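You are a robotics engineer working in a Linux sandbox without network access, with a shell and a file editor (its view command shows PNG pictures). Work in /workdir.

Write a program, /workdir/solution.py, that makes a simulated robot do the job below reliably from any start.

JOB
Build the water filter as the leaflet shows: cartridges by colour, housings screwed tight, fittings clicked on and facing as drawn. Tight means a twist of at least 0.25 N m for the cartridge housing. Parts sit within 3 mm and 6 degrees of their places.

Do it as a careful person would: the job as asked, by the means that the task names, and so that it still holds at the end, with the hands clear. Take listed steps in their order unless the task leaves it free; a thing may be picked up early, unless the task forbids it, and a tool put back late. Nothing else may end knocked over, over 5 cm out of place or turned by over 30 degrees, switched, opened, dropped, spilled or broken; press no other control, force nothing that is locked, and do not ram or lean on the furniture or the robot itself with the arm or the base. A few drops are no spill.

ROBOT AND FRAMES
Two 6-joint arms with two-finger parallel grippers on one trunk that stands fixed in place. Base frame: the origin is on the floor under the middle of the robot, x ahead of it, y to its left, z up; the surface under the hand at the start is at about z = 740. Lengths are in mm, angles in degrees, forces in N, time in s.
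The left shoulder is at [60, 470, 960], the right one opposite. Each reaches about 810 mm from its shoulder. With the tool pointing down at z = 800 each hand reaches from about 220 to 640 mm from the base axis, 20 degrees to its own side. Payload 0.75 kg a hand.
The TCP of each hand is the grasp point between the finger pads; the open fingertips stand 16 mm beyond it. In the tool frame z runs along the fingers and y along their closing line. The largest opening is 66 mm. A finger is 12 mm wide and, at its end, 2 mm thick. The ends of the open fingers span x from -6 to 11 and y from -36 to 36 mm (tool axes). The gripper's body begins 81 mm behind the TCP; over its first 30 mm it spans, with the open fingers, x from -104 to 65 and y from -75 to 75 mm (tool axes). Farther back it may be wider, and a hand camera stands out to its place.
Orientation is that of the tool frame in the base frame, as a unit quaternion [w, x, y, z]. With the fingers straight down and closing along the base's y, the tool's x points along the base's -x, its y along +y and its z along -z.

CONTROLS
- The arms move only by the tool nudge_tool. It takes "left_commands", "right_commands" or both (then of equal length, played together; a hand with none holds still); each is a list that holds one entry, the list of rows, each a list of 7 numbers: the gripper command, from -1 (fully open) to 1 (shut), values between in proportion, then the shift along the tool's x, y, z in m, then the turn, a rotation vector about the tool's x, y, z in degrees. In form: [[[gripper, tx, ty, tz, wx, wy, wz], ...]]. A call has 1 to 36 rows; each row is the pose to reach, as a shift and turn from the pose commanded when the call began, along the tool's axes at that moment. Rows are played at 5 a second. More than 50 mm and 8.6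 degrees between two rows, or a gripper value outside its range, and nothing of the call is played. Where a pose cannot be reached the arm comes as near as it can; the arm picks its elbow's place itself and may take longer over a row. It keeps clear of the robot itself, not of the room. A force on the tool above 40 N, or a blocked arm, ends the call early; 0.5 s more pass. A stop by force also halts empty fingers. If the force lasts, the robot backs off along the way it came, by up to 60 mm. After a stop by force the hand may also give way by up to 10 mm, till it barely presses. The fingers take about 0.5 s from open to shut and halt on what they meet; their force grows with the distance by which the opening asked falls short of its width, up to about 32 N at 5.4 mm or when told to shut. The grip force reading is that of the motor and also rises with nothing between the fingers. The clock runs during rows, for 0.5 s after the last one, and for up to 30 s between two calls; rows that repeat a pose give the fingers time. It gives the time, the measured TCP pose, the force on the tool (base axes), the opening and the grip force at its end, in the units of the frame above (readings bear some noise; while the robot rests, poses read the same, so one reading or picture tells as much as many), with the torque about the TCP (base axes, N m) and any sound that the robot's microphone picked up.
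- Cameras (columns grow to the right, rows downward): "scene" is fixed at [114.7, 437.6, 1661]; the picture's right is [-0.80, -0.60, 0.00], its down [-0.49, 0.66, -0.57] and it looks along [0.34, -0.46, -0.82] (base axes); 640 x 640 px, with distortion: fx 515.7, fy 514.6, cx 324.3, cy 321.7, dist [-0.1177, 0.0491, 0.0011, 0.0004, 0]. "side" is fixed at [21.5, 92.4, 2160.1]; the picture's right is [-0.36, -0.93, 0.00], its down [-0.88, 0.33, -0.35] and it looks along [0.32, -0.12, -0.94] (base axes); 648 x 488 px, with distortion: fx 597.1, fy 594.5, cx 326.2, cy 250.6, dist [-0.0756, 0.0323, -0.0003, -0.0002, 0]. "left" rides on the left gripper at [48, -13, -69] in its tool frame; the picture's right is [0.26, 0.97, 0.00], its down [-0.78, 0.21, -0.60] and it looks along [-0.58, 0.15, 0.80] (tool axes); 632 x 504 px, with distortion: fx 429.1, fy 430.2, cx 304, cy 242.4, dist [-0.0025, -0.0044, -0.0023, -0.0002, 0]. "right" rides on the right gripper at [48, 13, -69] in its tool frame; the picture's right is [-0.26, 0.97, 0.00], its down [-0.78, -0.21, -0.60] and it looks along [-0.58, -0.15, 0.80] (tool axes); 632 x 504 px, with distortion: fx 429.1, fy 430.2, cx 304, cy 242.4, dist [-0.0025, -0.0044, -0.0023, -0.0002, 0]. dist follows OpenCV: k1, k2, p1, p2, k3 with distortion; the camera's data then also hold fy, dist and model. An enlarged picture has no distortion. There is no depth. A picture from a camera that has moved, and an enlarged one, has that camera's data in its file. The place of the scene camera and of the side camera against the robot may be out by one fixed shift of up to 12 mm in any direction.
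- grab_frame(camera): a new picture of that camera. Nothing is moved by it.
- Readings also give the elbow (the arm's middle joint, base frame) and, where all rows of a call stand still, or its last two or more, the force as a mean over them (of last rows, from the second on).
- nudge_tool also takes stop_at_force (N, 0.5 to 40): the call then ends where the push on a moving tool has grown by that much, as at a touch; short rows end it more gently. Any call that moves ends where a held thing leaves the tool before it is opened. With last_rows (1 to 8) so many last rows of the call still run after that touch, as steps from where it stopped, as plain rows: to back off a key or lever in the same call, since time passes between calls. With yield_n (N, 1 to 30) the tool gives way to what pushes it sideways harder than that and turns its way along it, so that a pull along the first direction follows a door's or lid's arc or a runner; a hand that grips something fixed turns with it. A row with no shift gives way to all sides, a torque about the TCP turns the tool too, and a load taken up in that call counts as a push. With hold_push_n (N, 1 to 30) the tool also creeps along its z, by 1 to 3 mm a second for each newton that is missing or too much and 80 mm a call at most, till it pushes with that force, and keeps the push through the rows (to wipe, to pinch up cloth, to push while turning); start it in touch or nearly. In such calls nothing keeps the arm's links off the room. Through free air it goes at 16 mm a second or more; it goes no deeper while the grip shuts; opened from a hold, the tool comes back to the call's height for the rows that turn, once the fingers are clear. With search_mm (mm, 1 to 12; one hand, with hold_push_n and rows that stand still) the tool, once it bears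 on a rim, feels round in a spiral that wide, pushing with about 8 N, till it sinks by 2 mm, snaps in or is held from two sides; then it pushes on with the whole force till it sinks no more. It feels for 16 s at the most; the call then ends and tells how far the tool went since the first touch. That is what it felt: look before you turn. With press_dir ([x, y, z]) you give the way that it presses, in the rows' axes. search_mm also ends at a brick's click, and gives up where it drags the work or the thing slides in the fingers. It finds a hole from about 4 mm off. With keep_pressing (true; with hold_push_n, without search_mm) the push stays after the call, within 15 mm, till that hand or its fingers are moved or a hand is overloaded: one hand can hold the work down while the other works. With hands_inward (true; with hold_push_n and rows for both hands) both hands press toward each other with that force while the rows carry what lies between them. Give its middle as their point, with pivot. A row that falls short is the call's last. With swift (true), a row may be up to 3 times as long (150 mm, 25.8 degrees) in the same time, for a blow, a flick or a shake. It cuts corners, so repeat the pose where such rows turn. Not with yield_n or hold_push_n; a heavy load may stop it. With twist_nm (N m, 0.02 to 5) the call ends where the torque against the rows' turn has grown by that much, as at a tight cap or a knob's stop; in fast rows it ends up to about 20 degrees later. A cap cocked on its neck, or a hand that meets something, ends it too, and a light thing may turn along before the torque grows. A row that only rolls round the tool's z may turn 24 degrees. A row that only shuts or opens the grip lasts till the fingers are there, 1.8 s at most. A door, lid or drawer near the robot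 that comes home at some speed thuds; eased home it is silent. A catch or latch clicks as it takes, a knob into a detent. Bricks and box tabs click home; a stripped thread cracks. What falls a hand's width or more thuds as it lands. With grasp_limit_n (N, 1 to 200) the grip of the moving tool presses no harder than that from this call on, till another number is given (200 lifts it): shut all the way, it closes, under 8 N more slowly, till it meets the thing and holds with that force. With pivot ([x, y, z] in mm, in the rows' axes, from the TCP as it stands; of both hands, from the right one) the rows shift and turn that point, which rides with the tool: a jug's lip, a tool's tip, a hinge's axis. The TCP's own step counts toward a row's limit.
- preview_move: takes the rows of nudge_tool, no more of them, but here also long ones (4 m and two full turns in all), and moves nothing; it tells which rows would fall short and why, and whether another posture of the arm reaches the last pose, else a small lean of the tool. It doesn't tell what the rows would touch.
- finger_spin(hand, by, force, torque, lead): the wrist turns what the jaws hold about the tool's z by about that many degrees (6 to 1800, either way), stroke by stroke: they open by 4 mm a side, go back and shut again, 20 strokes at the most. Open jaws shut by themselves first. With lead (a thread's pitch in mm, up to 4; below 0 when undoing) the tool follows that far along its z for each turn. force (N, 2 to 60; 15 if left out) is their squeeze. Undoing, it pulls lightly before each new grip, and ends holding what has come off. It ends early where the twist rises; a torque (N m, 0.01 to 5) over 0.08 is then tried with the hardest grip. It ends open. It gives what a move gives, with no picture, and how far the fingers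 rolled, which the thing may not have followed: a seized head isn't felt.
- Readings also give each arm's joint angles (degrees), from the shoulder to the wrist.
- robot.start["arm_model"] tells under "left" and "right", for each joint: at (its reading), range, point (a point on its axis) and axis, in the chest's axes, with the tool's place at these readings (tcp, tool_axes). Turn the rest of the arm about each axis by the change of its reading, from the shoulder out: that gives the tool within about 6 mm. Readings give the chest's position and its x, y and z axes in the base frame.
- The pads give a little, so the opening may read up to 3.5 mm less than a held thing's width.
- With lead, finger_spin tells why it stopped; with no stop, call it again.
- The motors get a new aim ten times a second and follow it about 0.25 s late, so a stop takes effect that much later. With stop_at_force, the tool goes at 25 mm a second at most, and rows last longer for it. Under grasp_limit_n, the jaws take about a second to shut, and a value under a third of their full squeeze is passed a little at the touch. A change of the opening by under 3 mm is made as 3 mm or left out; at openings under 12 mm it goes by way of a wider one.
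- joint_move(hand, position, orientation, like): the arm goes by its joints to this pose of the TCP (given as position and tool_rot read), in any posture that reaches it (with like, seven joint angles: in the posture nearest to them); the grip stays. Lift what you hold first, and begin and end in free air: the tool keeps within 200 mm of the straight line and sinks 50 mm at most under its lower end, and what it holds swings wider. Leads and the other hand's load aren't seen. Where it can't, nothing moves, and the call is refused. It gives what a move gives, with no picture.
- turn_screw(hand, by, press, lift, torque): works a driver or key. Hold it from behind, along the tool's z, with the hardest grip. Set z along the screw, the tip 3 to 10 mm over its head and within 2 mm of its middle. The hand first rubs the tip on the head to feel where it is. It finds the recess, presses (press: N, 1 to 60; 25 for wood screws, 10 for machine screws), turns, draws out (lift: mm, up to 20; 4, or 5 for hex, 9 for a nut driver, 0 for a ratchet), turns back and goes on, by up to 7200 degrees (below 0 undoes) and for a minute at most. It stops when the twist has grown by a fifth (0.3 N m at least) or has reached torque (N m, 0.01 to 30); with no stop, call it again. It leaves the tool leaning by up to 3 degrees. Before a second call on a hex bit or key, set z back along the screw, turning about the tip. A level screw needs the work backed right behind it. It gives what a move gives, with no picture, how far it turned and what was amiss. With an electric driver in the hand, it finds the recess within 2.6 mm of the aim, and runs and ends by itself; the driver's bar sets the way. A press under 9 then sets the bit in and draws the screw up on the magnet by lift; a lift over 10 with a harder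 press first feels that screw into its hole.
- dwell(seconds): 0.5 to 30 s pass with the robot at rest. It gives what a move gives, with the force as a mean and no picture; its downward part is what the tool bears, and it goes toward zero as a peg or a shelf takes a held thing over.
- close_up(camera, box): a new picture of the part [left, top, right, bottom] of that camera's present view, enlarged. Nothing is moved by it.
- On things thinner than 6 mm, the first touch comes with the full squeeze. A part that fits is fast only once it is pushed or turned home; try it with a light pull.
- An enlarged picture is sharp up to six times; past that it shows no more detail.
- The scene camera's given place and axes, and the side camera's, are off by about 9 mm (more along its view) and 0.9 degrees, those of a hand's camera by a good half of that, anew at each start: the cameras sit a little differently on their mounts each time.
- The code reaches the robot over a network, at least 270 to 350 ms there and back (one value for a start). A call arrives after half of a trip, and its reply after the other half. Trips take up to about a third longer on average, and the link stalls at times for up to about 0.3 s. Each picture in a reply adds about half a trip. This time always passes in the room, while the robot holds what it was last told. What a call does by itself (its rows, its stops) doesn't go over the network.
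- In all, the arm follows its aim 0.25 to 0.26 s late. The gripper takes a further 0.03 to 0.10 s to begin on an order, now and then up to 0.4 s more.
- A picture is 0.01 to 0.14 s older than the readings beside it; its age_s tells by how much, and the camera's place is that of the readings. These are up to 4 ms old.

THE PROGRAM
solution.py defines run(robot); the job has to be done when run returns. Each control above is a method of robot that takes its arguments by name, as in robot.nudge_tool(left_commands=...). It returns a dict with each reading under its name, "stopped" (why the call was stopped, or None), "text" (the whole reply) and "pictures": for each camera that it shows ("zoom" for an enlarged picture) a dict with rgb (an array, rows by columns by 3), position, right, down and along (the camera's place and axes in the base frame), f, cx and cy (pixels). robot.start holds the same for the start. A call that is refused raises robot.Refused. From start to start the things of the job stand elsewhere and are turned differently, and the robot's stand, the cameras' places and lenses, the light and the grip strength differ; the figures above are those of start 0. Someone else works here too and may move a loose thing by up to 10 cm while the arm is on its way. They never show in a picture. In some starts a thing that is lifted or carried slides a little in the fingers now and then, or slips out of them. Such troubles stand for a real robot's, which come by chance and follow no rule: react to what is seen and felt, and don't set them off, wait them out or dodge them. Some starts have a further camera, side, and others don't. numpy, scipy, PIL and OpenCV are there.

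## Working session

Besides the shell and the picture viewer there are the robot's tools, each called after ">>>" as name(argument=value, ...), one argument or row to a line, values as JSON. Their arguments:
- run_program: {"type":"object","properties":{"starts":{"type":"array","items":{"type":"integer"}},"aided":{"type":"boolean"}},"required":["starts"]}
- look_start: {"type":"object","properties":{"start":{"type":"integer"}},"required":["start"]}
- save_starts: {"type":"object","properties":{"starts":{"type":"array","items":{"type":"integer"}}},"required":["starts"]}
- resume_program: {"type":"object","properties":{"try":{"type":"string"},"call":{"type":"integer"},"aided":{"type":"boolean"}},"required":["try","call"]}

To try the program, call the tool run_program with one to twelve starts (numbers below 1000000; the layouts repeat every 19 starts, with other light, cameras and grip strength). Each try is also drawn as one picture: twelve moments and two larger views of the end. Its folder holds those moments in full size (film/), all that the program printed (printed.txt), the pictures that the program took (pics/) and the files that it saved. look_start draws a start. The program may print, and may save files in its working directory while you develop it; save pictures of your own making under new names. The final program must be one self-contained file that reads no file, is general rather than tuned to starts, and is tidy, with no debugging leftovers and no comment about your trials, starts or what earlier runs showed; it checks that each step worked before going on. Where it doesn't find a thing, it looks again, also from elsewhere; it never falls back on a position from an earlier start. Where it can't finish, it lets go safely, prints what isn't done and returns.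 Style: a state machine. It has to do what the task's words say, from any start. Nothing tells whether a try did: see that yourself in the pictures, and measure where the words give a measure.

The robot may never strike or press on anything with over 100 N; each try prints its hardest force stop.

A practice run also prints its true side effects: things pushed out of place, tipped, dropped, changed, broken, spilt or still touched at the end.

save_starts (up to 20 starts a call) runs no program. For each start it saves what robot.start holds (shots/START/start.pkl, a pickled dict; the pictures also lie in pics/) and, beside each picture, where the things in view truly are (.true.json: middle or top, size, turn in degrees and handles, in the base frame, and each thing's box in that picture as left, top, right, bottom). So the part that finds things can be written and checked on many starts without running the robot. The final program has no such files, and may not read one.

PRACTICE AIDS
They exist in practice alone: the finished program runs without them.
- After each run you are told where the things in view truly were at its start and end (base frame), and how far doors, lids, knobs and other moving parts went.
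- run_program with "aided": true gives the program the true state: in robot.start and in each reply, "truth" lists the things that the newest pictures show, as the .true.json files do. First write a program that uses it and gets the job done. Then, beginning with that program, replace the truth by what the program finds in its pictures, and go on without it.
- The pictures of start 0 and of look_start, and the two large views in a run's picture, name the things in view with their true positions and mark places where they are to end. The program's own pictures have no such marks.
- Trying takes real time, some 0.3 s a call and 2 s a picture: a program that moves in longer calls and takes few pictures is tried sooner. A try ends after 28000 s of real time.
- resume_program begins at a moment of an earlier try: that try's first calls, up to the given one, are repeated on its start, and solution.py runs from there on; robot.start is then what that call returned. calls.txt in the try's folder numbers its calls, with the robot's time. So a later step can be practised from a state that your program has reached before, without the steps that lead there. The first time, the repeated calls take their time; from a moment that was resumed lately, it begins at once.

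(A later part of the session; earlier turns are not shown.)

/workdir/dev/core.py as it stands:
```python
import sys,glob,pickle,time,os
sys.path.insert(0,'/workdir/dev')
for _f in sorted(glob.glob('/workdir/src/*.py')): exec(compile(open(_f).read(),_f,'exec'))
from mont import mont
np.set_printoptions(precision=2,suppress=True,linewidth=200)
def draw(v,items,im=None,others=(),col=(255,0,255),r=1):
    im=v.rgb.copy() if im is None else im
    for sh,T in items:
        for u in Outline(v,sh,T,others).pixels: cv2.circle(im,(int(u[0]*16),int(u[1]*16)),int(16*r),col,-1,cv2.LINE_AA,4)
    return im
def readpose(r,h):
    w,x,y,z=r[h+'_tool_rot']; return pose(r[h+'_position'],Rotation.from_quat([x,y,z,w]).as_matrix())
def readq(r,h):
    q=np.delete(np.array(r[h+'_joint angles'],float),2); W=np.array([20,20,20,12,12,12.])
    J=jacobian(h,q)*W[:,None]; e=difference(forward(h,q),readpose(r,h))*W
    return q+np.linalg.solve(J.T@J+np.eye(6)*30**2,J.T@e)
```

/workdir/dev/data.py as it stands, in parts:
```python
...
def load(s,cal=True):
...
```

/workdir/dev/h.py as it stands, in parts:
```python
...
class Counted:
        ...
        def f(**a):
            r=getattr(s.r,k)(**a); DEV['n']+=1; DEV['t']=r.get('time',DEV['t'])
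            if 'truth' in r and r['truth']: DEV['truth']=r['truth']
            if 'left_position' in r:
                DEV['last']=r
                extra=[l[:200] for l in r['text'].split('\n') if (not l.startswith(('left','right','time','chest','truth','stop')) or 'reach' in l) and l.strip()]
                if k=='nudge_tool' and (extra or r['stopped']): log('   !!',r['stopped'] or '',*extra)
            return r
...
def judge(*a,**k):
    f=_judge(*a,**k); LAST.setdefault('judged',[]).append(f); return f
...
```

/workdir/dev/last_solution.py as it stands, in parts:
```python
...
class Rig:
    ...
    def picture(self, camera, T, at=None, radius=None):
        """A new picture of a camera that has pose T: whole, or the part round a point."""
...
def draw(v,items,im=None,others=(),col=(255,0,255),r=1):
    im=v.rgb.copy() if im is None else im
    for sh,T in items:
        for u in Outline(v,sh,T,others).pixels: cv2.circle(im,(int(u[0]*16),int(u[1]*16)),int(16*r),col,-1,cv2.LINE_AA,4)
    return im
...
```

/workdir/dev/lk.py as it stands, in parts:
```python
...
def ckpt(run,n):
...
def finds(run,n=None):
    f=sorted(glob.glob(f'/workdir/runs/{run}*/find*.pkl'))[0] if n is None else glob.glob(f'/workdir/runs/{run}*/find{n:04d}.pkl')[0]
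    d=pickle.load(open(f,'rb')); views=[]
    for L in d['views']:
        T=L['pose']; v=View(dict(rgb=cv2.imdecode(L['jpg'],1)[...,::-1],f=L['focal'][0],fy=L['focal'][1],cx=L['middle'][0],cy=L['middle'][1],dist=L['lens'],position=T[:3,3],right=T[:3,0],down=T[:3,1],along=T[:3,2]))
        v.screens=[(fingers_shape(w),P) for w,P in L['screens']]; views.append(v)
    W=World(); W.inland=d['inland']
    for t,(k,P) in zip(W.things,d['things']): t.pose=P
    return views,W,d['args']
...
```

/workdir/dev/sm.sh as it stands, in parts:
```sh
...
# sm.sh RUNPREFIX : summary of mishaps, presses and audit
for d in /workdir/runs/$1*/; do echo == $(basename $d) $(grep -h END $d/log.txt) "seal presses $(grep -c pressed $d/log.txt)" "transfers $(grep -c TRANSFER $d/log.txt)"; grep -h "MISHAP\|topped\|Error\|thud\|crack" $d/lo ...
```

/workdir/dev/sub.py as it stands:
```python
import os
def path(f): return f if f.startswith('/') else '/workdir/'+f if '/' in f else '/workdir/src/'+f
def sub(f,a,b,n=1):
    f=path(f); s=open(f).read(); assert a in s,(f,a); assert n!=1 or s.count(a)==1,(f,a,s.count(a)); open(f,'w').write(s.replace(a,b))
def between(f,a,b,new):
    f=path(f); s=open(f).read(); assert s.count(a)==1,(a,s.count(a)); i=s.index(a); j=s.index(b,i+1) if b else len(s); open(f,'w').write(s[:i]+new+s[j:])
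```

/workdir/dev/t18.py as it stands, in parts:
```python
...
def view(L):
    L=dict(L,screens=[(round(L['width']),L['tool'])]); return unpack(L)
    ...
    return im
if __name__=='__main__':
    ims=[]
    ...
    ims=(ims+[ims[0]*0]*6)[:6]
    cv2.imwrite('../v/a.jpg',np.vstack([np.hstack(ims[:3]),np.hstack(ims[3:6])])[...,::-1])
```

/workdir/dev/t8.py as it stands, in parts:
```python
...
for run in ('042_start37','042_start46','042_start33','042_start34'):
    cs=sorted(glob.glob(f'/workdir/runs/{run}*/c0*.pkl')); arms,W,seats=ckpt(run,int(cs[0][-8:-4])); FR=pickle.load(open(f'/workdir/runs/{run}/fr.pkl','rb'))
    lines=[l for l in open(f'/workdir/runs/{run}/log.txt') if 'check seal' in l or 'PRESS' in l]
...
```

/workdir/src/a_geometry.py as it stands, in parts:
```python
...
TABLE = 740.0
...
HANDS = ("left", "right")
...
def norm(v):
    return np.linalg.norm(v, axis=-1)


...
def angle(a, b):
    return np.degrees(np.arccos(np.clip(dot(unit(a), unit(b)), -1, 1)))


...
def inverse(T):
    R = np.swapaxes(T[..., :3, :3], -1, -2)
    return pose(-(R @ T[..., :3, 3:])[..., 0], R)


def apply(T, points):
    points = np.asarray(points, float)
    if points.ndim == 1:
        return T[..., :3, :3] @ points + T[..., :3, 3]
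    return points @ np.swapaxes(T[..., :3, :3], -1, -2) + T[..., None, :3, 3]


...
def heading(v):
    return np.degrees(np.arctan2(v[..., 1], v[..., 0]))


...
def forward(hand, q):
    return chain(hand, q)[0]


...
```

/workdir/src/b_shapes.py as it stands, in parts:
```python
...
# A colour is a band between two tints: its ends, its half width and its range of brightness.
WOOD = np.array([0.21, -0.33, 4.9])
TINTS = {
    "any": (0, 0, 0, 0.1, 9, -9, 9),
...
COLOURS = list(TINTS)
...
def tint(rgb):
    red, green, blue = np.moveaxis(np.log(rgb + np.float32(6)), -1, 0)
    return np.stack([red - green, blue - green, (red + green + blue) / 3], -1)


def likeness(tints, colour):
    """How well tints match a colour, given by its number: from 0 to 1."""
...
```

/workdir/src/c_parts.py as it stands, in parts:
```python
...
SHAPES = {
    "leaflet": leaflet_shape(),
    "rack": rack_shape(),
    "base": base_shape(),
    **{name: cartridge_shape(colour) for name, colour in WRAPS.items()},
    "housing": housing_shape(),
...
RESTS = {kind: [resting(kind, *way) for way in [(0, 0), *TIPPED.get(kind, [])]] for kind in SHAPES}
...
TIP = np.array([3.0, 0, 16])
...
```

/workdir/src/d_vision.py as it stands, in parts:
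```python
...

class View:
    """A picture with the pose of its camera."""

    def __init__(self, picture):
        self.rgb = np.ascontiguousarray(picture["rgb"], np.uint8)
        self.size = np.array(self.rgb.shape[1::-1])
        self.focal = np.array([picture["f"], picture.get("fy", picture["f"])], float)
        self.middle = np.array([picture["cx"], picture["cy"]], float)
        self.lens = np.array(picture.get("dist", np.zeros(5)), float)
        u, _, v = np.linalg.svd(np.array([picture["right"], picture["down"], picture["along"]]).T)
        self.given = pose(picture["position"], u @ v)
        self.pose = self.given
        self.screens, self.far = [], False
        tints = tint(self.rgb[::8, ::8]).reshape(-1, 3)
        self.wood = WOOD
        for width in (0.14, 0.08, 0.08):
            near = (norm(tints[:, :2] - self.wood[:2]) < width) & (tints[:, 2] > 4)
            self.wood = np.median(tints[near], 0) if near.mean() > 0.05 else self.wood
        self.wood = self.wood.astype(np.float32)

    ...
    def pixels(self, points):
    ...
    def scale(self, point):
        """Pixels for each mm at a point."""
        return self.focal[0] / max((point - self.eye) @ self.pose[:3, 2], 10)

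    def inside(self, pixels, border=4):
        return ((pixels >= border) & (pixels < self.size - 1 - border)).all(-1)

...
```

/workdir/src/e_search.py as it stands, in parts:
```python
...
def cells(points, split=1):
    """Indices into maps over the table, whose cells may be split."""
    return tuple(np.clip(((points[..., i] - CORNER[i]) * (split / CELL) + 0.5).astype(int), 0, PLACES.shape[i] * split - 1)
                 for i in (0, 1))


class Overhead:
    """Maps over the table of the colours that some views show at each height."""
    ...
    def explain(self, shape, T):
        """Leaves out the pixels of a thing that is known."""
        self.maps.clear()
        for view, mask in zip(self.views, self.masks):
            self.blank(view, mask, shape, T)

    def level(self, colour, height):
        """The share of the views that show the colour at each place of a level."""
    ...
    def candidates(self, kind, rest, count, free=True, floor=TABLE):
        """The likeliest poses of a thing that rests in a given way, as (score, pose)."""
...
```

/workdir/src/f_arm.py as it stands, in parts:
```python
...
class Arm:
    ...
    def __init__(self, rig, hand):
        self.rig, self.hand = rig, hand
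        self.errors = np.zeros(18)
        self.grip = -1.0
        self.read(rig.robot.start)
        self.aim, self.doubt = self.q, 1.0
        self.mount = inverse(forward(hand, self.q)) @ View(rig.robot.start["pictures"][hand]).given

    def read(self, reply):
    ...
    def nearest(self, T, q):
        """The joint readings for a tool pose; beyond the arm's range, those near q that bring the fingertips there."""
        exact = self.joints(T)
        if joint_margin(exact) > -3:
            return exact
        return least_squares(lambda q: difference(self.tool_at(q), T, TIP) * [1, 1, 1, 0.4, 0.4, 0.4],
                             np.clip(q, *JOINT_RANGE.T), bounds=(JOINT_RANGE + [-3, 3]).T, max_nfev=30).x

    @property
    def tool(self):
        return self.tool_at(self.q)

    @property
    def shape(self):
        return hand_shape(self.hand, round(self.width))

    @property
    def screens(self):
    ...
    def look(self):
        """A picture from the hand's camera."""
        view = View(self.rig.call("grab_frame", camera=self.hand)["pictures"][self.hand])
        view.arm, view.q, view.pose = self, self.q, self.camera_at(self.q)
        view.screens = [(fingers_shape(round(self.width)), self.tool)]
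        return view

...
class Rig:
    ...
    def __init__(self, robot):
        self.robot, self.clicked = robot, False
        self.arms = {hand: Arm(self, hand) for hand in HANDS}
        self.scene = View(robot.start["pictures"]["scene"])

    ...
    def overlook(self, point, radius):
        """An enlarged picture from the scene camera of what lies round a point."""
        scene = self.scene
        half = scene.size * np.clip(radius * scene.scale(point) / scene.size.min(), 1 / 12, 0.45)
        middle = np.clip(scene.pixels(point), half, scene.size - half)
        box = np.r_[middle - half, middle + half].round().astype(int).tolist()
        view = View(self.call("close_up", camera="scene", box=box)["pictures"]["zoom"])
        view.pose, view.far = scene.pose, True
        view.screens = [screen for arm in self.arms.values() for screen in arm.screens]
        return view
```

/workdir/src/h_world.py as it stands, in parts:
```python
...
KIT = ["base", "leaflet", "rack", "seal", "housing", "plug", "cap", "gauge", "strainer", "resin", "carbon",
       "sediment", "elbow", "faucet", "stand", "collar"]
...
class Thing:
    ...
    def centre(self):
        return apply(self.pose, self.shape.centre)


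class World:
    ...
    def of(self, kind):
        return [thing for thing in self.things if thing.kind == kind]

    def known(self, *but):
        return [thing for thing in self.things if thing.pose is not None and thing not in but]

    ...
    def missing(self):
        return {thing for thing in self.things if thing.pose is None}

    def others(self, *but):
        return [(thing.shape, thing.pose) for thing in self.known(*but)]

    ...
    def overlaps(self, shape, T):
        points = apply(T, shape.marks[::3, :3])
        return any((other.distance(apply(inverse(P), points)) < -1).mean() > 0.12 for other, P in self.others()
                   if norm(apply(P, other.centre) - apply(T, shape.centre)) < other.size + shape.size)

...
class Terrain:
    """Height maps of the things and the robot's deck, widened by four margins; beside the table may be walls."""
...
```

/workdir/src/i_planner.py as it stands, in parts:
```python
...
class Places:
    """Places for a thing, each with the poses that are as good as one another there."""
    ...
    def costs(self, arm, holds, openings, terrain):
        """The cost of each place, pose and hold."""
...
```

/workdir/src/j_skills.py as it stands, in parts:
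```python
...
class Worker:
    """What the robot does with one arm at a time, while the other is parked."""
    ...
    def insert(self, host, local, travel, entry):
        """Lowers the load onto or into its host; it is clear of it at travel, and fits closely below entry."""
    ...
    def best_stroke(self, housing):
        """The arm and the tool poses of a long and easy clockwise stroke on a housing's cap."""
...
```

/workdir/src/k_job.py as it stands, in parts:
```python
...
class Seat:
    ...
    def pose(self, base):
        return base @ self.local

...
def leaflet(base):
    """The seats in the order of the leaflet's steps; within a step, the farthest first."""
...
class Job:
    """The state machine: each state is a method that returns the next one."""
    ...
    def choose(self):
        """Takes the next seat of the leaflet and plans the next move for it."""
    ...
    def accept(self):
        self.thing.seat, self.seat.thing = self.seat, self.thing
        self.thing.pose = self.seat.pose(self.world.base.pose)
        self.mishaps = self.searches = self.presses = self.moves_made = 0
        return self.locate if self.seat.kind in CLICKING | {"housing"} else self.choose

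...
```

```bash
cd /workdir/dev && cat > dry.py <<'EOF'
"""dry.py [-v] RUN.. : plans the whole job offline from a survey checkpoint"""
from lk import *
from types import SimpleNamespace as NS
def job_from(run,edit=None):
    c=sorted(int(f[-8:-4]) for f in glob.glob(f'/workdir/runs/{run}*/c0*.pkl'))[0]
    arms,W,seats=ckpt(run,c)
    if edit: edit(W); seats=leaflet(W.base.pose)
    w=Worker.__new__(Worker); w.rig=NS(clicked=False,arms=arms); w.world=W; w.arms=list(arms.values()); w.arm=w.arms[0]; w.load=None
    old=Worker; globals_=Job.__init__.__globals__; globals_['Worker']=lambda r:w
    job=Job(None); globals_['Worker']=old; job.seats=seats; return job
def dry(job,verbose=False):
    W,w=job.world,job.worker; out=[]; n=0
    if W.missing(): return 'MISSING '+str([t.kind for t in W.missing()])
    while job.waiting:
        try: st=job.choose()
        except Mishap as m: return f'DEAD {m} '+' '.join(out)+str([t.centre.round() for t in W.of(job.seat.kind) if not t.seat and t.pose is not None])
        if st.__name__!='pick': return f'END {st.__name__} '+' '.join(out)
        t,th=job.transfer,job.thing; n+=1
        cost=Places([t.poses],t.places.travel).costs(t.arm,t.hold[None],np.array([t.opening]),Terrain(W,th,t.places.host))[0,:,0]
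        T=t.poses[cost.argmin()]; seat=t.places is job.goal; l0=angle((t.source@t.hold)[:3,2],-Z); l1=angle((T@t.hold)[:3,2],-Z)
        if verbose: print(f"{th.kind:9s}{t.arm.hand:6s}",th.centre.round(),f'tilt {angle(th.pose[:3,2],Z):.0f} at {apply(t.hold,TIP*.7)[2]:.0f} lean {l0:.0f} w {t.width} ->','SEAT' if seat else 'STAND' if t.places.host else 'table',T[:3,3].round(),f'tilt {angle(T[:3,2],Z):.0f} lean {l1:.0f} cost {t.cost:.1f}')
        if not seat or t.cost>4.5: out.append(f"{th.kind[:4]}{'' if seat else '>'}{t.cost:.0f}")
        th.pose,th.travel=T,t.places.travel
        if seat:
            th.pose=job.seat.pose(W.base.pose)
            if th.kind=='housing':
                try: a,s=w.best_stroke(th); out+=[f'stroke{len(s)}']*(len(s)<13)
                except Mishap as m: return f'DEAD {m}'
            if th.kind=='seal': th.pose=th.pose
            job.accept()
    return f'ok {n} '+' '.join(out)
if __name__=='__main__':
    v='-v' in sys.argv
    for run in [a for a in sys.argv[1:] if a!='-v']:
        t0=time.time(); print(run,int(run.split('start')[1])%19,dry(job_from(run),v),f'({time.time()-t0:.0f}s)',flush=True)
EOF
cat par.sh; ls ../runs | tail -32 | tr '\n' ' '
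(python3 dry.py 045_start{23,25,26,28,29} 044_start{19,21,22,39} > /tmp/d1.txt 2>&1 &  python3 dry.py 045_start{30,31,32,35,36} 043_start{34,37,46,24} > /tmp/d2.txt 2>&1; wait); cat /tmp/d1.txt /tmp/d2.txt
```

```text
#!/bin/bash
# par.sh script.py a b c .. : splits the arguments over two processes
cd /workdir/dev; export OMP_NUM_THREADS=1 OPENBLAS_NUM_THREADS=1; s=$1; shift; n=$(( ($#+1)/2 ))
python3 $s ${@:1:$n} > /tmp/a 2>&1 & python3 $s ${@:$((n+1))} > /tmp/b 2>&1; wait; cat /tmp/a /tmp/b
038_start32 038_start34 038_start37 038_start46 039_start46 040_start37 041_start33 041_start34 041_start37 041_start46 042_start33 042_start34 042_start37 042_start46 043_start24 043_start34 043_start37 043_start46 044_start19 044_start21 044_start22 044_start39 045_start23 045_start25 045_start26 045_start28 045_start29 045_start30 045_start31 045_start32 045_start35 045_start36 
Still running in the background as job /tmp/bash_jobs.1000/2dc9549ac301 (pid 10812).
```

```bash
cat /tmp/d1.txt /tmp/d2.txt; top -bn1 | head -12
```

```text
045_start23 4 ok 28 seal>6 seal>6 plug>3 plug>4 hous5 stra6 elbo>14 elbo>7 gaug>10 gaug>6 fauc>9 (142s)
045_start25 6 ok 26 seal>6 resi>3 plug>3 stroke10 elbo>6 gaug>13 gaug>5 fauc>9 (78s)
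045_start26 7 MISSING ['collar', 'housing'] (0s)
045_start28 9 ok 28 seal>6 elbo>16 resi>3 plug>5 stroke10 stroke10 hous>10 elbo>6 gaug>9 gaug>5 fauc>9 (123s)
045_start29 10 ok 26 seal>6 resi>3 plug>4 stroke10 elbo>13 elbo>6 gaug>6 fauc>9 (96s)
044_start19 0 ok 26 seal>6 resi>3 stroke10 stra>6 elbo>11 elbo>6 gaug>6 fauc>9 (94s)
045_start30 11 ok 26 plug>5 stroke10 hous5 hous>7 elbo>10 elbo>6 gaug>5 fauc>18 fauc>9 (127s)
045_start31 12 MISSING ['collar'] (0s)
045_start32 13 ok 23 stroke10 stroke10 hous>6 elbo>8 gaug>8 fauc>10 (81s)
045_start35 16 ok 25 seal>6 plug>7 stroke10 elbo>15 elbo>6 gaug>7 fauc>10 (89s)
045_start36 17 ok 25 seal>6 resi>3 plug6 plug>7 stroke10 stroke10 elbo>7 gaug>7 fauc>11 (78s)
043_start34 15 ok 26 seal6 seal>6 seal>7 plug>9 stroke10 elbo>13 elbo7 gaug>8 cap>4 fauc>9 (135s)
top - 13:15:16 up  7:10,  0 users,  load average: 2.01, 2.60, 2.64
Tasks: 84 total, 3 running, 81 sleep, 0 d-sleep, 0 stopped, 0 zombie
%Cpu(s): 90.5 us,  9.5 sy,  0.0 ni,  0.0 id,  0.0 wa,  0.0 hi,  0.0 si,  0.0 st 
MiB Mem :   3984.7 total,   3261.3 free,    623.6 used,    341.3 buff/cache     
MiB Swap:      0.0 total,      0.0 free,      0.0 used.   3361.1 avail Mem 

  PID USER      PR  NI    VIRT    RES    SHR S  %CPU  %MEM     TIME+ COMMAND
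10821 agent     20   0  561020 164996  54140 R  99.1   4.0   9:37.70 python3.13
10822 agent     20   0  623380 227136  54048 R  99.1   5.6   9:36.50 python3.13
  439 root      20   0   29376  23776   5648 S   5.0   0.6   1:53.60 python3.13
    1 root      10 -10   67860  14920   9888 S   0.0   0.4   1:49.48 process_a+
    2 root      20   0       0      0      0 S   0.0   0.0   0:00.01 kthreadd
```

```bash
cd /workdir; for s in 26 31 23; do grep found runs/045_start$s/log.txt | sed 's/\.0//g' | cut -c1-900; done; cat > dev/t22.py <<'EOF'
from lk import *
def show(run,pts,out,kind=None):
    views,W,args=finds(run); arms,W,_=ckpt(run,int(glob.glob(f'/workdir/runs/{run}/c0*.pkl')[0][-8:-4])); rows=[]
    for p in pts:
        p=np.array(p,float); vs=[v for v in views if v.inside(v.pixels(p),-10) and (p-v.eye)@v.pose[:3,2]>0]
        vs=sorted(vs,key=lambda v:-v.scale(p))[:6]; ims=[]
        for v in vs:
            u=v.pixels(p).astype(int); im=draw(v,W.others(),r=.6); im=np.pad(im,((120,120),(120,120),(0,0)))
            ims.append(im[u[1]+20:u[1]+220,u[0]+20:u[0]+220])
        print(p,len(vs)); rows.append(np.hstack((ims+[np.zeros((200,200,3),np.uint8)]*6)[:6]))
    return rows
rows=show('045_start26',[(470,-647,768),(378,-265,744),(387,-189,744)],'')+show('045_start31',[(344,-425,744),(644,-266,744)],'')
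cv2.imwrite('/workdir/v/a.jpg',np.vstack(rows)[...,::-1])
EOF
cd dev; python3 t22.py
```

```text
  72   211 found [('base', [493, -195, 770]), ('leaflet', [805, -112, 874]), ('rack', [510, 178, 751]), ('seal', [525, 248, 767]), ('seal', [540, 114, 767]), ('seal', [532, 181, 768]), ('housing', None), ('housing', [449, -443, 768]), ('housing', [475, -643, 765]), ('plug', [304, 136, 749]), ('plug', [310, 83, 750]), ('plug', [350, 197, 749]), ('cap', [375, -598, 752]), ('gauge', [612, -172, 750]), ('strainer', [394, -13, 751]), ('resin', [392, 56, 782]), ('carbon', [345, -21, 782]), ('sediment', [273, 22, 783]), ('elbow', [337, -104, 753]), ('faucet', [386, -313, 756]), ('stand', [459, -525, 753]), ('collar', None), ('collar', [390, -185, 745])]
  72   209 found [('base', [524, -148, 770]), ('leaflet', [846, -165, 873]), ('rack', [602, 200, 751]), ('seal', [648, 145, 765]), ('seal', [598, 272, 767]), ('seal', [623, 209, 767]), ('housing', [725, -566, 767]), ('housing', [687, -459, 767]), ('housing', [478, -396, 796]), ('plug', [368, 206, 749]), ('plug', [384, 267, 749]), ('plug', [671, -144, 749]), ('cap', [370, -225, 753]), ('gauge', [380, -329, 751]), ('strainer', [626, -109, 750]), ('resin', [367, 141, 783]), ('carbon', [419, -112, 782]), ('sediment', [386, -13, 783]), ('elbow', [319, -88, 753]), ('faucet', [390, -535, 755]), ('stand', [492, -543, 753]), ('collar', None), ('collar', [640, -276, 743])]
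  72   201 found [('base', [493, -195, 770]), ('leaflet', [810, -162, 873]), ('rack', [498, 179, 751]), ('seal', [521, 247, 766]), ('seal', [521, 111, 767]), ('seal', [521, 179, 767]), ('housing', [673, -539, 766]), ('housing', [653, -440, 768]), ('housing', [468, -430, 796]), ('plug', [347, 149, 750]), ('plug', [603, 112, 749]), ('plug', [372, 224, 750]), ('cap', [320, -326, 753]), ('gauge', [294, -144, 751]), ('strainer', [639, 26, 750]), ('resin', [370, 96, 783]), ('carbon', [317, -23, 783]), ('sediment', [299, 73, 783]), ('elbow', [626, -204, 752]), ('faucet', [296, -449, 753]), ('stand', [461, -525, 753]), ('collar', [591, -274, 744]), ('collar', [439, -639, 745])]
[ 470. -647.  768.] 6
[ 378. -265.  744.] 6
[ 387. -189.  744.] 6
[ 344. -425.  744.] 6
[ 644. -266.  744.] 6
```

View /workdir/v/a.jpg

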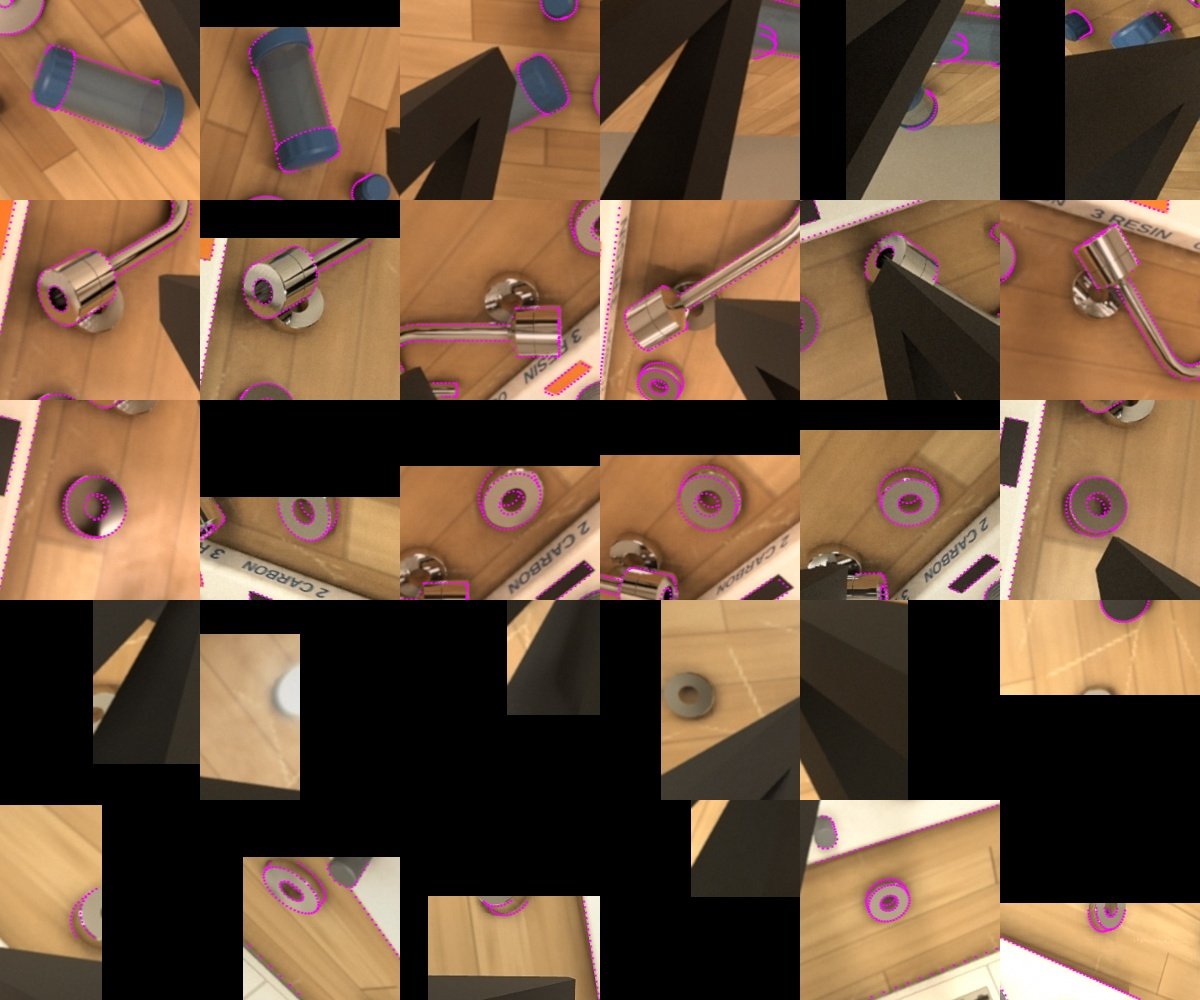

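```bash
cd /workdir/dev; cat /tmp/d1.txt /tmp/d2.txt | grep -v "^045"; cat > t23.py <<'EOF'
from lk import *
def dbg(run,kind,p,rest=0):
    views,W0,args=finds(run); arms,W,_=ckpt(run,int(glob.glob(f'/workdir/runs/{run}/c0*.pkl')[0][-8:-4]))
    ov=Overhead(views)
    for t in W.known():
        if KIT.index(t.kind)<KIT.index(kind) and t.kind not in('rack','faucet'): ov.explain(t.shape,t.pose)
    for t in W.of(kind): t.pose=None
    for r in range(len(RESTS[kind])):
        for sc,T in ov.candidates(kind,r,8,W.inland>20):
            c=apply(T,SHAPES[kind].centre)
            if sc>.1: f=judge(views,kind,T,W.others()); print(r,round(sc,2),c.round(),heading(T[:3,2]).round(),f'q{f.quality:.2f} s{f.seen:.1f}',W.overlaps(SHAPES[kind],T),W.overlaps(SHAPES[kind],f.pose),'<--' if norm(c[:2]-p)<25 else '')
    T=pose([*p,TABLE])@RESTS[kind][rest]; f=judge(views,kind,T,W.others(),12,range(0,360,10) if rest else (0,)); print('truth',f'q{f.quality:.2f} s{f.seen:.1f}',apply(f.pose,SHAPES[kind].centre),heading(f.pose[:3,2]),W.inland[cells(np.array(p))])
dbg('045_start26','collar',(381,-260)); dbg('045_start31','collar',(340,-433)); dbg('045_start26','housing',(672,-448),1)
EOF
OMP_NUM_THREADS=1 python3 t23.py
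```

```text
044_start19 0 ok 26 seal>6 resi>3 stroke10 stra>6 elbo>11 elbo>6 gaug>6 fauc>9 (94s)
044_start21 2 DEAD there is no way to move the cap seal5 stroke10 stroke10 hous>6 stroke10 elbo>6 gaug>8 fauc>10[] (81s)
043_start34 15 ok 26 seal6 seal>6 seal>7 plug>9 stroke10 elbo>13 elbo7 gaug>8 cap>4 fauc>9 (135s)
043_start37 18 ok 24 cap>10 stroke10 hous5 elbo>13 elbo>6 gaug>6 fauc>9 (101s)
0 0.51 [ 208. -652.  744.] 0.0 q0.25 s1.6 False False 
0 0.45 [ 388. -184.  744.] 0.0 q0.71 s4.0 False False 
0 0.45 [ 200. -120.  744.] 0.0 q0.35 s1.9 False False 
0 0.41 [ 204. -640.  744.] 0.0 q0.21 s1.6 False False 
0 0.4 [204. -16. 744.] 0.0 q0.31 s3.4 False False 
0 0.39 [ 204. -620.  744.] 0.0 q0.14 s0.9 False False 
0 0.38 [ 200. -108.  744.] 0.0 q0.39 s2.0 False False 
0 0.38 [ 204. -604.  744.] 0.0 q0.20 s1.9 False False 
truth q0.59 s3.2 [ 382.15 -261.05  743.99] 156.68081066658533 212.0
0 0.74 [ 640. -276.  744.] 0.0 q0.79 s3.9 False False 
0 0.46 [ 324. -548.  744.] 0.0 q0.55 s0.4 False False 
0 0.43 [ 428. -560.  744.] 0.0 q0.16 s2.3 False False 
0 0.35 [ 336. -552.  744.] 0.0 q0.48 s0.9 False False 
0 0.35 [ 412. -564.  744.] 0.0 q0.11 s0.6 False False 
0 0.35 [ 432. -524.  744.] 0.0 q0.23 s2.2 False False 
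0 0.34 [ 652. -276.  744.] 0.0 q0.29 s4.0 False False 
0 0.31 [ 292. -456.  744.] 0.0 q0.05 s1.0 False False 
truth q0.65 s3.9 [ 338.05 -431.2   744.62] -44.70236134814741 84.0
0 0.23 [ 452. -604.  796.] 0.0 q0.20 s2.8 False False 
0 0.2 [ 416. -460.  796.] 0.0 q0.19 s3.6 False False 
0 0.2 [ 500. -636.  796.] 0.0 q0.09 s0.8 False False 
0 0.19 [ 628. -472.  796.] 0.0 q0.14 s1.0 False False 
0 0.16 [ 496. -680.  796.] 0.0 q0.16 s1.8 False False 
0 0.15 [ 460. -564.  796.] 0.0 q0.16 s2.6 False False 
0 0.15 [ 480. -444.  796.] 0.0 q0.18 s3.7 False False 
0 0.13 [ 388. -588.  796.] 0.0 q0.11 s0.9 False False 
1 0.73 [ 476. -644.  768.] 125.0 q0.73 s2.3 False False 
1 0.68 [ 448. -444.  768.] -175.0 q0.71 s3.7 False False 
1 0.67 [ 448. -444.  768.] 5.0 q0.57 s3.8 False False 
1 0.66 [ 476. -644.  768.] -55.0 q0.59 s2.5 False False 
1 0.44 [ 416. -596.  768.] 15.0 q0.21 s2.7 False False 
1 0.41 [ 428. -608.  768.] 180.0 q0.21 s2.7 False False 
1 0.38 [ 436. -560.  768.] -75.0 q0.14 s1.0 False False 
1 0.33 [ 488. -444.  768.] 0.0 q0.20 s3.9 False False 
2 0.3 [ 420. -448.  796.] 0.0 q0.21 s3.6 False False 
2 0.26 [ 444. -608.  796.] 0.0 q0.08 s0.9 False False 
2 0.23 [ 392. -592.  796.] 0.0 q0.11 s1.0 False False 
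2 0.22 [ 480. -440.  796.] 0.0 q0.14 s1.0 False False 
2 0.21 [ 496. -684.  796.] 0.0 q0.11 s0.6 False False 
2 0.18 [ 492. -632.  796.] 0.0 q0.08 s0.9 False False 
2 0.16 [ 520. -444.  796.] 0.0 q0.12 s1.0 False False 
2 0.14 [ 540. -688.  796.] 0.0 q0.03 s0.9 False False 
truth q0.64 s4.0 [ 671.73 -447.02  766.38] -109.95585189478051 0.0
```

```bash
cd /workdir/dev; cat > t24.py <<'EOF'
from lk import *
rows=[]
for run in ('045_start26','045_start31'):
    views,W0,args=finds(run); arms,W,_=ckpt(run,int(glob.glob(f'/workdir/runs/{run}/c0*.pkl')[0][-8:-4]))
    ov=Overhead(views); w0=ov.level(COLOURS.index('wood'),TABLE).copy()
    cnt=0
    for t in W.known():
        if t.kind not in('collar','rack'): ov.explain(t.shape,t.pose)
    ov.shown[0]=[np.full(m.shape,255,np.uint8) for m in ov.masks]; seen=ov.level(0,TABLE+8)
    w=ov.level(COLOURS.index('wood'),TABLE+8); c=ov.level(COLOURS.index('chrome'),TABLE+8)
    ims=[np.dstack([w0,w0,np.maximum(w0,.5*(W.inland>20))]),np.dstack([(seen-w)]*3),np.dstack([c,c,np.maximum(c,.6*(1-seen))])]
    rows.append(np.vstack([np.uint8(np.clip(i,0,1)*255)[::-1,::-1] for i in ims]))
cv2.imwrite('/workdir/v/a.png',cv2.resize(np.hstack(rows),None,fx=1.6,fy=1.6)[...,::-1])
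EOF
OMP_NUM_THREADS=1 python3 t24.py
```

```text
(no output)
```

View /workdir/v/a.png

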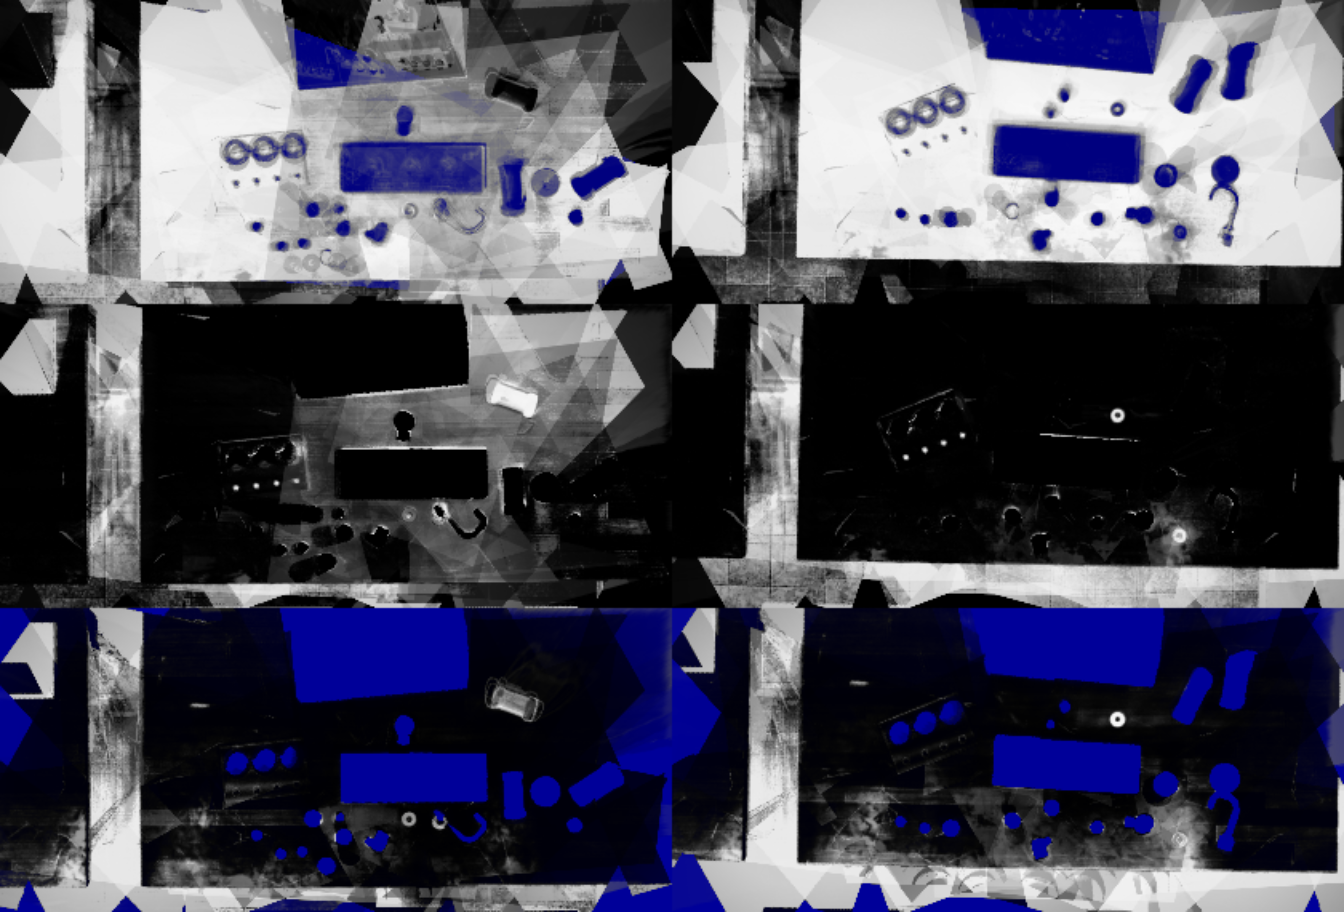

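```bash
cd /workdir/dev; cat > t25.py <<'EOF'
from lk import *
import re
for d in sorted(glob.glob('/workdir/runs/04[345]*/')):
    run=d.split('/')[-2]; views,W0,args=finds(run); hs=[L['hand'] for L in pickle.load(open(sorted(glob.glob(d+'find*.pkl'))[0],'rb'))['views']]
    out=[]
    for h in HANDS:
        w=np.array([v.wood for v,k in zip(views,hs) if k==h]); m=np.median(w,0); out.append(f'{m} dev {np.sort(norm(w[:,:2]-m[:2]))[[-8,-3,-1]]} L{w[:,2].min():.1f}-{w[:,2].max():.1f}')
        if run=='045_start26' and h=='right': keep=[v for v,k in zip(views,hs) if k==h]
    print(run[-2:],*out)
ims=[cv2.putText(cv2.resize(v.rgb,(316,252)),str(v.wood),(5,20),0,.5,(0,0,255),2) for v in keep]
cv2.imwrite('/workdir/v/a.jpg',np.vstack([np.hstack(ims[k:k+4]) for k in range(0,16,4)])[...,::-1])
EOF
OMP_NUM_THREADS=1 python3 t25.py
```

```text
24 [ 0.23 -0.37  5.  ] dev [0.01 0.03 0.08] L5.0-5.3 [ 0.26 -0.38  4.88] dev [0.02 0.04 0.05] L4.7-5.1
34 [ 0.19 -0.33  4.91] dev [0.01 0.02 0.06] L4.8-5.1 [ 0.23 -0.36  4.93] dev [0.01 0.03 0.11] L4.7-5.2
37 [ 0.23 -0.35  4.86] dev [0.01 0.02 0.06] L4.7-5.0 [ 0.21 -0.38  4.88] dev [0.02 0.06 0.08] L4.7-5.0
46 [ 0.23 -0.36  4.96] dev [0.01 0.04 0.04] L4.8-5.1 [ 0.23 -0.33  4.93] dev [0.01 0.03 0.03] L4.8-5.0
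19 [ 0.2  -0.34  4.83] dev [0.01 0.03 0.05] L4.6-5.1 [ 0.2  -0.33  4.97] dev [0.02 0.04 0.04] L4.9-5.1
21 [ 0.21 -0.36  5.  ] dev [0.01 0.03 0.06] L4.8-5.2 [ 0.18 -0.35  5.08] dev [0.02 0.04 0.09] L4.9-5.2
22 [ 0.22 -0.37  4.89] dev [0.01 0.03 0.06] L4.8-5.1 [ 0.21 -0.35  5.13] dev [0.01 0.04 0.07] L5.0-5.3
39 [ 0.26 -0.4   4.92] dev [0.01 0.02 0.07] L4.8-5.1 [ 0.25 -0.4   4.91] dev [0.02 0.04 0.05] L4.7-5.0
23 [ 0.19 -0.33  4.78] dev [0.01 0.03 0.09] L4.7-5.0 [ 0.23 -0.35  5.02] dev [0.02 0.02 0.03] L4.8-5.2
25 [ 0.24 -0.32  5.07] dev [0.01 0.04 0.06] L4.7-5.3 [ 0.2  -0.3   4.86] dev [0.02 0.05 0.06] L4.6-5.1
26 [ 0.25 -0.43  4.86] dev [0.01 0.04 0.08] L4.7-5.1 [ 0.26 -0.29  4.99] dev [0.08 0.12 0.16] L4.3-5.3
28 [ 0.24 -0.36  4.88] dev [0.01 0.04 0.05] L4.7-5.1 [ 0.2  -0.35  4.86] dev [0.01 0.03 0.09] L4.7-5.0
29 [ 0.25 -0.39  5.04] dev [0.01 0.04 0.06] L4.9-5.3 [ 0.28 -0.41  5.06] dev [0.02 0.03 0.04] L4.9-5.2
30 [ 0.2  -0.32  5.06] dev [0.01 0.02 0.05] L4.9-5.3 [ 0.23 -0.34  5.05] dev [0.03 0.06 0.08] L4.7-5.2
31 [ 0.24 -0.4   5.03] dev [0.01 0.02 0.06] L4.8-5.2 [ 0.24 -0.43  4.98] dev [0.01 0.03 0.04] L4.9-5.1
32 [ 0.21 -0.4   5.  ] dev [0.01 0.02 0.06] L4.8-5.2 [ 0.24 -0.4   5.08] dev [0.03 0.06 0.08] L4.8-5.3
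35 [ 0.2  -0.31  5.02] dev [0.01 0.03 0.06] L4.9-5.1 [ 0.18 -0.31  5.03] dev [0.01 0.04 0.04] L4.9-5.2
36 [ 0.21 -0.41  5.03] dev [0.01 0.03 0.07] L4.8-5.3 [ 0.23 -0.37  5.11] dev [0.02 0.04 0.07] L4.9-5.3
```

View /workdir/v/a.jpg

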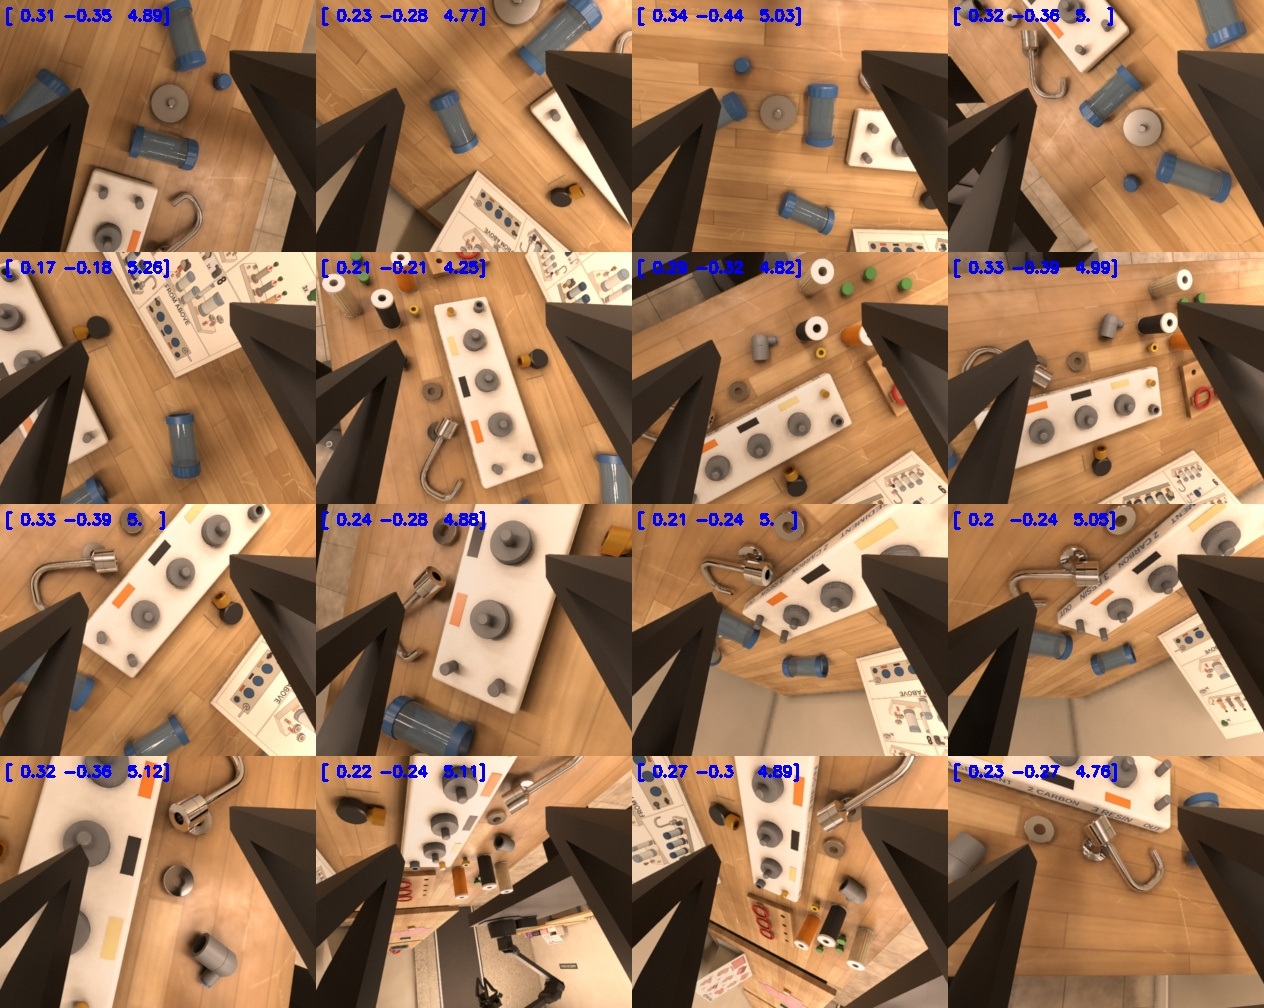

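```bash
cd /workdir/dev; cat t2.py; cat > /tmp/e2.py <<'EOF'
import sys; sys.path.insert(0,'/workdir/dev')
from sub import *
between('d_vision.py','        tints = tint(self.rgb[::8, ::8])','    @property\n    def eye','''        self.wood = wood_tint(self.rgb, wood)

''')
sub('d_vision.py','def __init__(self, picture):','def __init__(self, picture, wood=None):')
sub('d_vision.py','''class View:
''','''def wood_tint(rgb, guess=None):
    """The tint of the table in a picture: near a guess, or else that of the warmest large area."""
    tints = tint(rgb[::8, ::8]).reshape(-1, 3)
    bright = tints[tints[:, 2] > min(4, np.median(tints[:, 2]))]
    if guess is None:
        order = np.argsort(bright[:, 0] - bright[:, 1])
        guess = np.median(bright[order[int(0.72 * len(order)):int(0.94 * len(order))]], 0)
    for _ in range(2):
        near = norm(bright[:, :2] - guess[:2]) < 0.08
        guess = np.median(bright[near], 0) if near.sum() > 0.05 * len(tints) else guess
    return guess


class View:
''')
sub('b_shapes.py','WOOD = np.array([0.21, -0.33, 4.9])\n','')
sub('f_arm.py','''        self.mount = inverse(forward(hand, self.q)) @ View(rig.robot.start["pictures"][hand]).given
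''','''        view = View(rig.robot.start["pictures"][hand])
        self.mount, self.wood = inverse(forward(hand, self.q)) @ view.pose, view.wood
''')
sub('f_arm.py','''camera=self.hand)["pictures"][self.hand])''','''camera=self.hand)["pictures"][self.hand], self.wood)''')
sub('f_arm.py','''box=box)["pictures"]["zoom"])''','''box=box)["pictures"]["zoom"], scene.wood)''')
sub('d_vision.py','''        self.given = pose(picture["position"], u @ v)
        self.pose = self.given
''','''        self.pose = pose(picture["position"], u @ v)
''')
EOF
python3 /tmp/e2.py; grep -n "\.given" ../src/*.py h.py lk.py; cat > t26.py <<'EOF'
from lk import *
for s in range(19):
    st=pickle.load(open(f'/workdir/shots/{s}/start.pkl','rb'))
    print(s,*[View(st['pictures'][c]).wood for c in ('left','right','scene')])
EOF
python3 t26.py; ls ../runs/045_start26/ ../runs/045_start26/pics | head -30 | tr '\n' ' '
```

```text
from data import *
NAME={'seal':'housing seal','plug':'plug','strainer':'strainer','collar':'collar','housing':'cartridge housing','sediment':'sediment','carbon':'carbon','resin':'resin'}
def world(s):
    w=World(); W,w.inland=pickle.load(open(f'/workdir/dev/world{s}.pkl','rb'))
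    for t,(k,T) in zip(w.things,W): t.pose=T
    return w
if __name__=='__main__':
  for s in map(int,sys.argv[1:]):
    scene,views,arms,truth,base=load(s); t0=time.time(); w=World(); w.base.pose=base; M=base@inverse(truebase(truth))
    w.find(views); txt=[]
    for t in w.things[1:]:
        if t.pose is None: txt.append(t.kind.upper()+' MISSING'); continue
        tp=[apply(M,u['centre']) for u in truth if t.kind in NAME and NAME[t.kind] in u['name']]; f=judge(views,t.kind,t.pose,w.others(t))
        txt.append(f"{t.kind[:4]} {f.quality*100:.0f}"+(f"e{min(norm((t.centre-p)[:2]) for p in tp):.0f}" if tp else '')+('' if t.pose[2,2]>.99 else f'/{angle(t.pose[:3,2],Z):.0f}')+(' FACEUP' if t.kind=='gauge' and t.pose[2,1]<0 else ''))
    print(s,round(time.time()-t0),', '.join(txt)); pickle.dump(([(t.kind,t.pose) for t in w.things],w.inland),open(f'world{s}.pkl','wb'))
    t0=time.time(); ter=Terrain(w); cv2.imwrite(f'../v/o{s}.png',np.uint8(np.clip((ter.maps[0]-TABLE)*2+cv2.resize(np.uint8(w.inland>0),None,fx=2,fy=2)*40,0,255))[::-1,::-1])
  print('terrain',time.time()-t0)
0 [ 0.26 -0.41  4.93] [ 0.28 -0.43  4.91] [ 0.27 -0.4   5.12]
1 [ 0.25 -0.37  5.06] [ 0.22 -0.36  4.66] [ 0.21 -0.35  5.01]
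2 [ 0.28 -0.4   5.06] [ 0.23 -0.38  5.01] [ 0.26 -0.41  5.08]
3 [ 0.34 -0.41  4.79] [ 0.27 -0.39  4.8 ] [ 0.23 -0.37  4.82]
4 [ 0.26 -0.41  5.05] [ 0.27 -0.44  4.67] [ 0.25 -0.41  4.98]
5 [ 0.23 -0.37  4.74] [ 0.15 -0.34  4.8 ] [ 0.19 -0.35  4.87]
6 [ 0.27 -0.4   5.12] [ 0.28 -0.4   4.88] [ 0.26 -0.38  5.03]
7 [ 0.22 -0.39  5.1 ] [ 0.27 -0.41  4.85] [ 0.29 -0.42  4.97]
8 [ 0.26 -0.37  4.74] [ 0.22 -0.34  4.98] [ 0.23 -0.37  4.9 ]
9 [ 0.22 -0.34  5.  ] [ 0.2  -0.33  4.96] [ 0.18 -0.31  4.97]
10 [ 0.22 -0.34  5.08] [ 0.26 -0.35  4.8 ] [ 0.23 -0.36  5.05]
11 [ 0.08 -0.28  4.83] [ 0.26 -0.4   4.84] [ 0.26 -0.38  4.93]
12 [ 0.23 -0.36  5.21] [ 0.22 -0.36  4.87] [ 0.23 -0.34  5.07]
13 [ 0.17 -0.34  5.15] [ 0.14 -0.35  5.11] [ 0.17 -0.35  5.05]
14 [ 0.25 -0.41  4.76] [ 0.27 -0.42  4.77] [ 0.24 -0.42  4.71]
15 [ 0.21 -0.35  4.93] [ 0.23 -0.38  4.93] [ 0.18 -0.33  4.92]
16 [ 0.3  -0.43  5.18] [ 0.26 -0.39  4.73] [ 0.23 -0.39  4.94]
17 [ 0.23 -0.41  5.01] [ 0.24 -0.42  5.  ] [ 0.2 -0.4  5. ]
18 [ 0.23 -0.32  5.22] [ 0.26 -0.35  4.96] [ 0.21 -0.32  4.93]
../runs/045_start26/: c0072.pkl calls.txt film film.png find0069.pkl fr.pkl log.txt looks.pkl p0072scene.jpg pics printed.txt solution.py  ../runs/045_start26/pics: 000_left.json 000_left.png 000_right.json 000_right.png 000_scene.json 000_scene.png 000_side.json 000_side.png 006_left.json 006_left.png 008_left.json 008_left.png 011_left.json 011_left.png 014_left.json 
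```

```bash
cd /workdir/dev; cat > t26.py <<'EOF'
from lk import *
ims=[]
for s,c in ((11,'left'),(3,'left'),(5,'right'),(13,'right'),(16,'left'),(9,'scene')):
    st=pickle.load(open(f'/workdir/shots/{s}/start.pkl','rb')); v=View(st['pictures'][c]); im=cv2.resize(v.rgb,(240,192),interpolation=cv2.INTER_AREA)
    m=likeness(tint(im)-v.wood,COLOURS.index('wood')); ims.append(np.vstack([im,np.uint8(np.dstack([m]*3)*255)]))
cv2.imwrite('../v/a.jpg',np.hstack(ims)[...,::-1])
EOF
python3 t26.py
```

```text
(no output)
```

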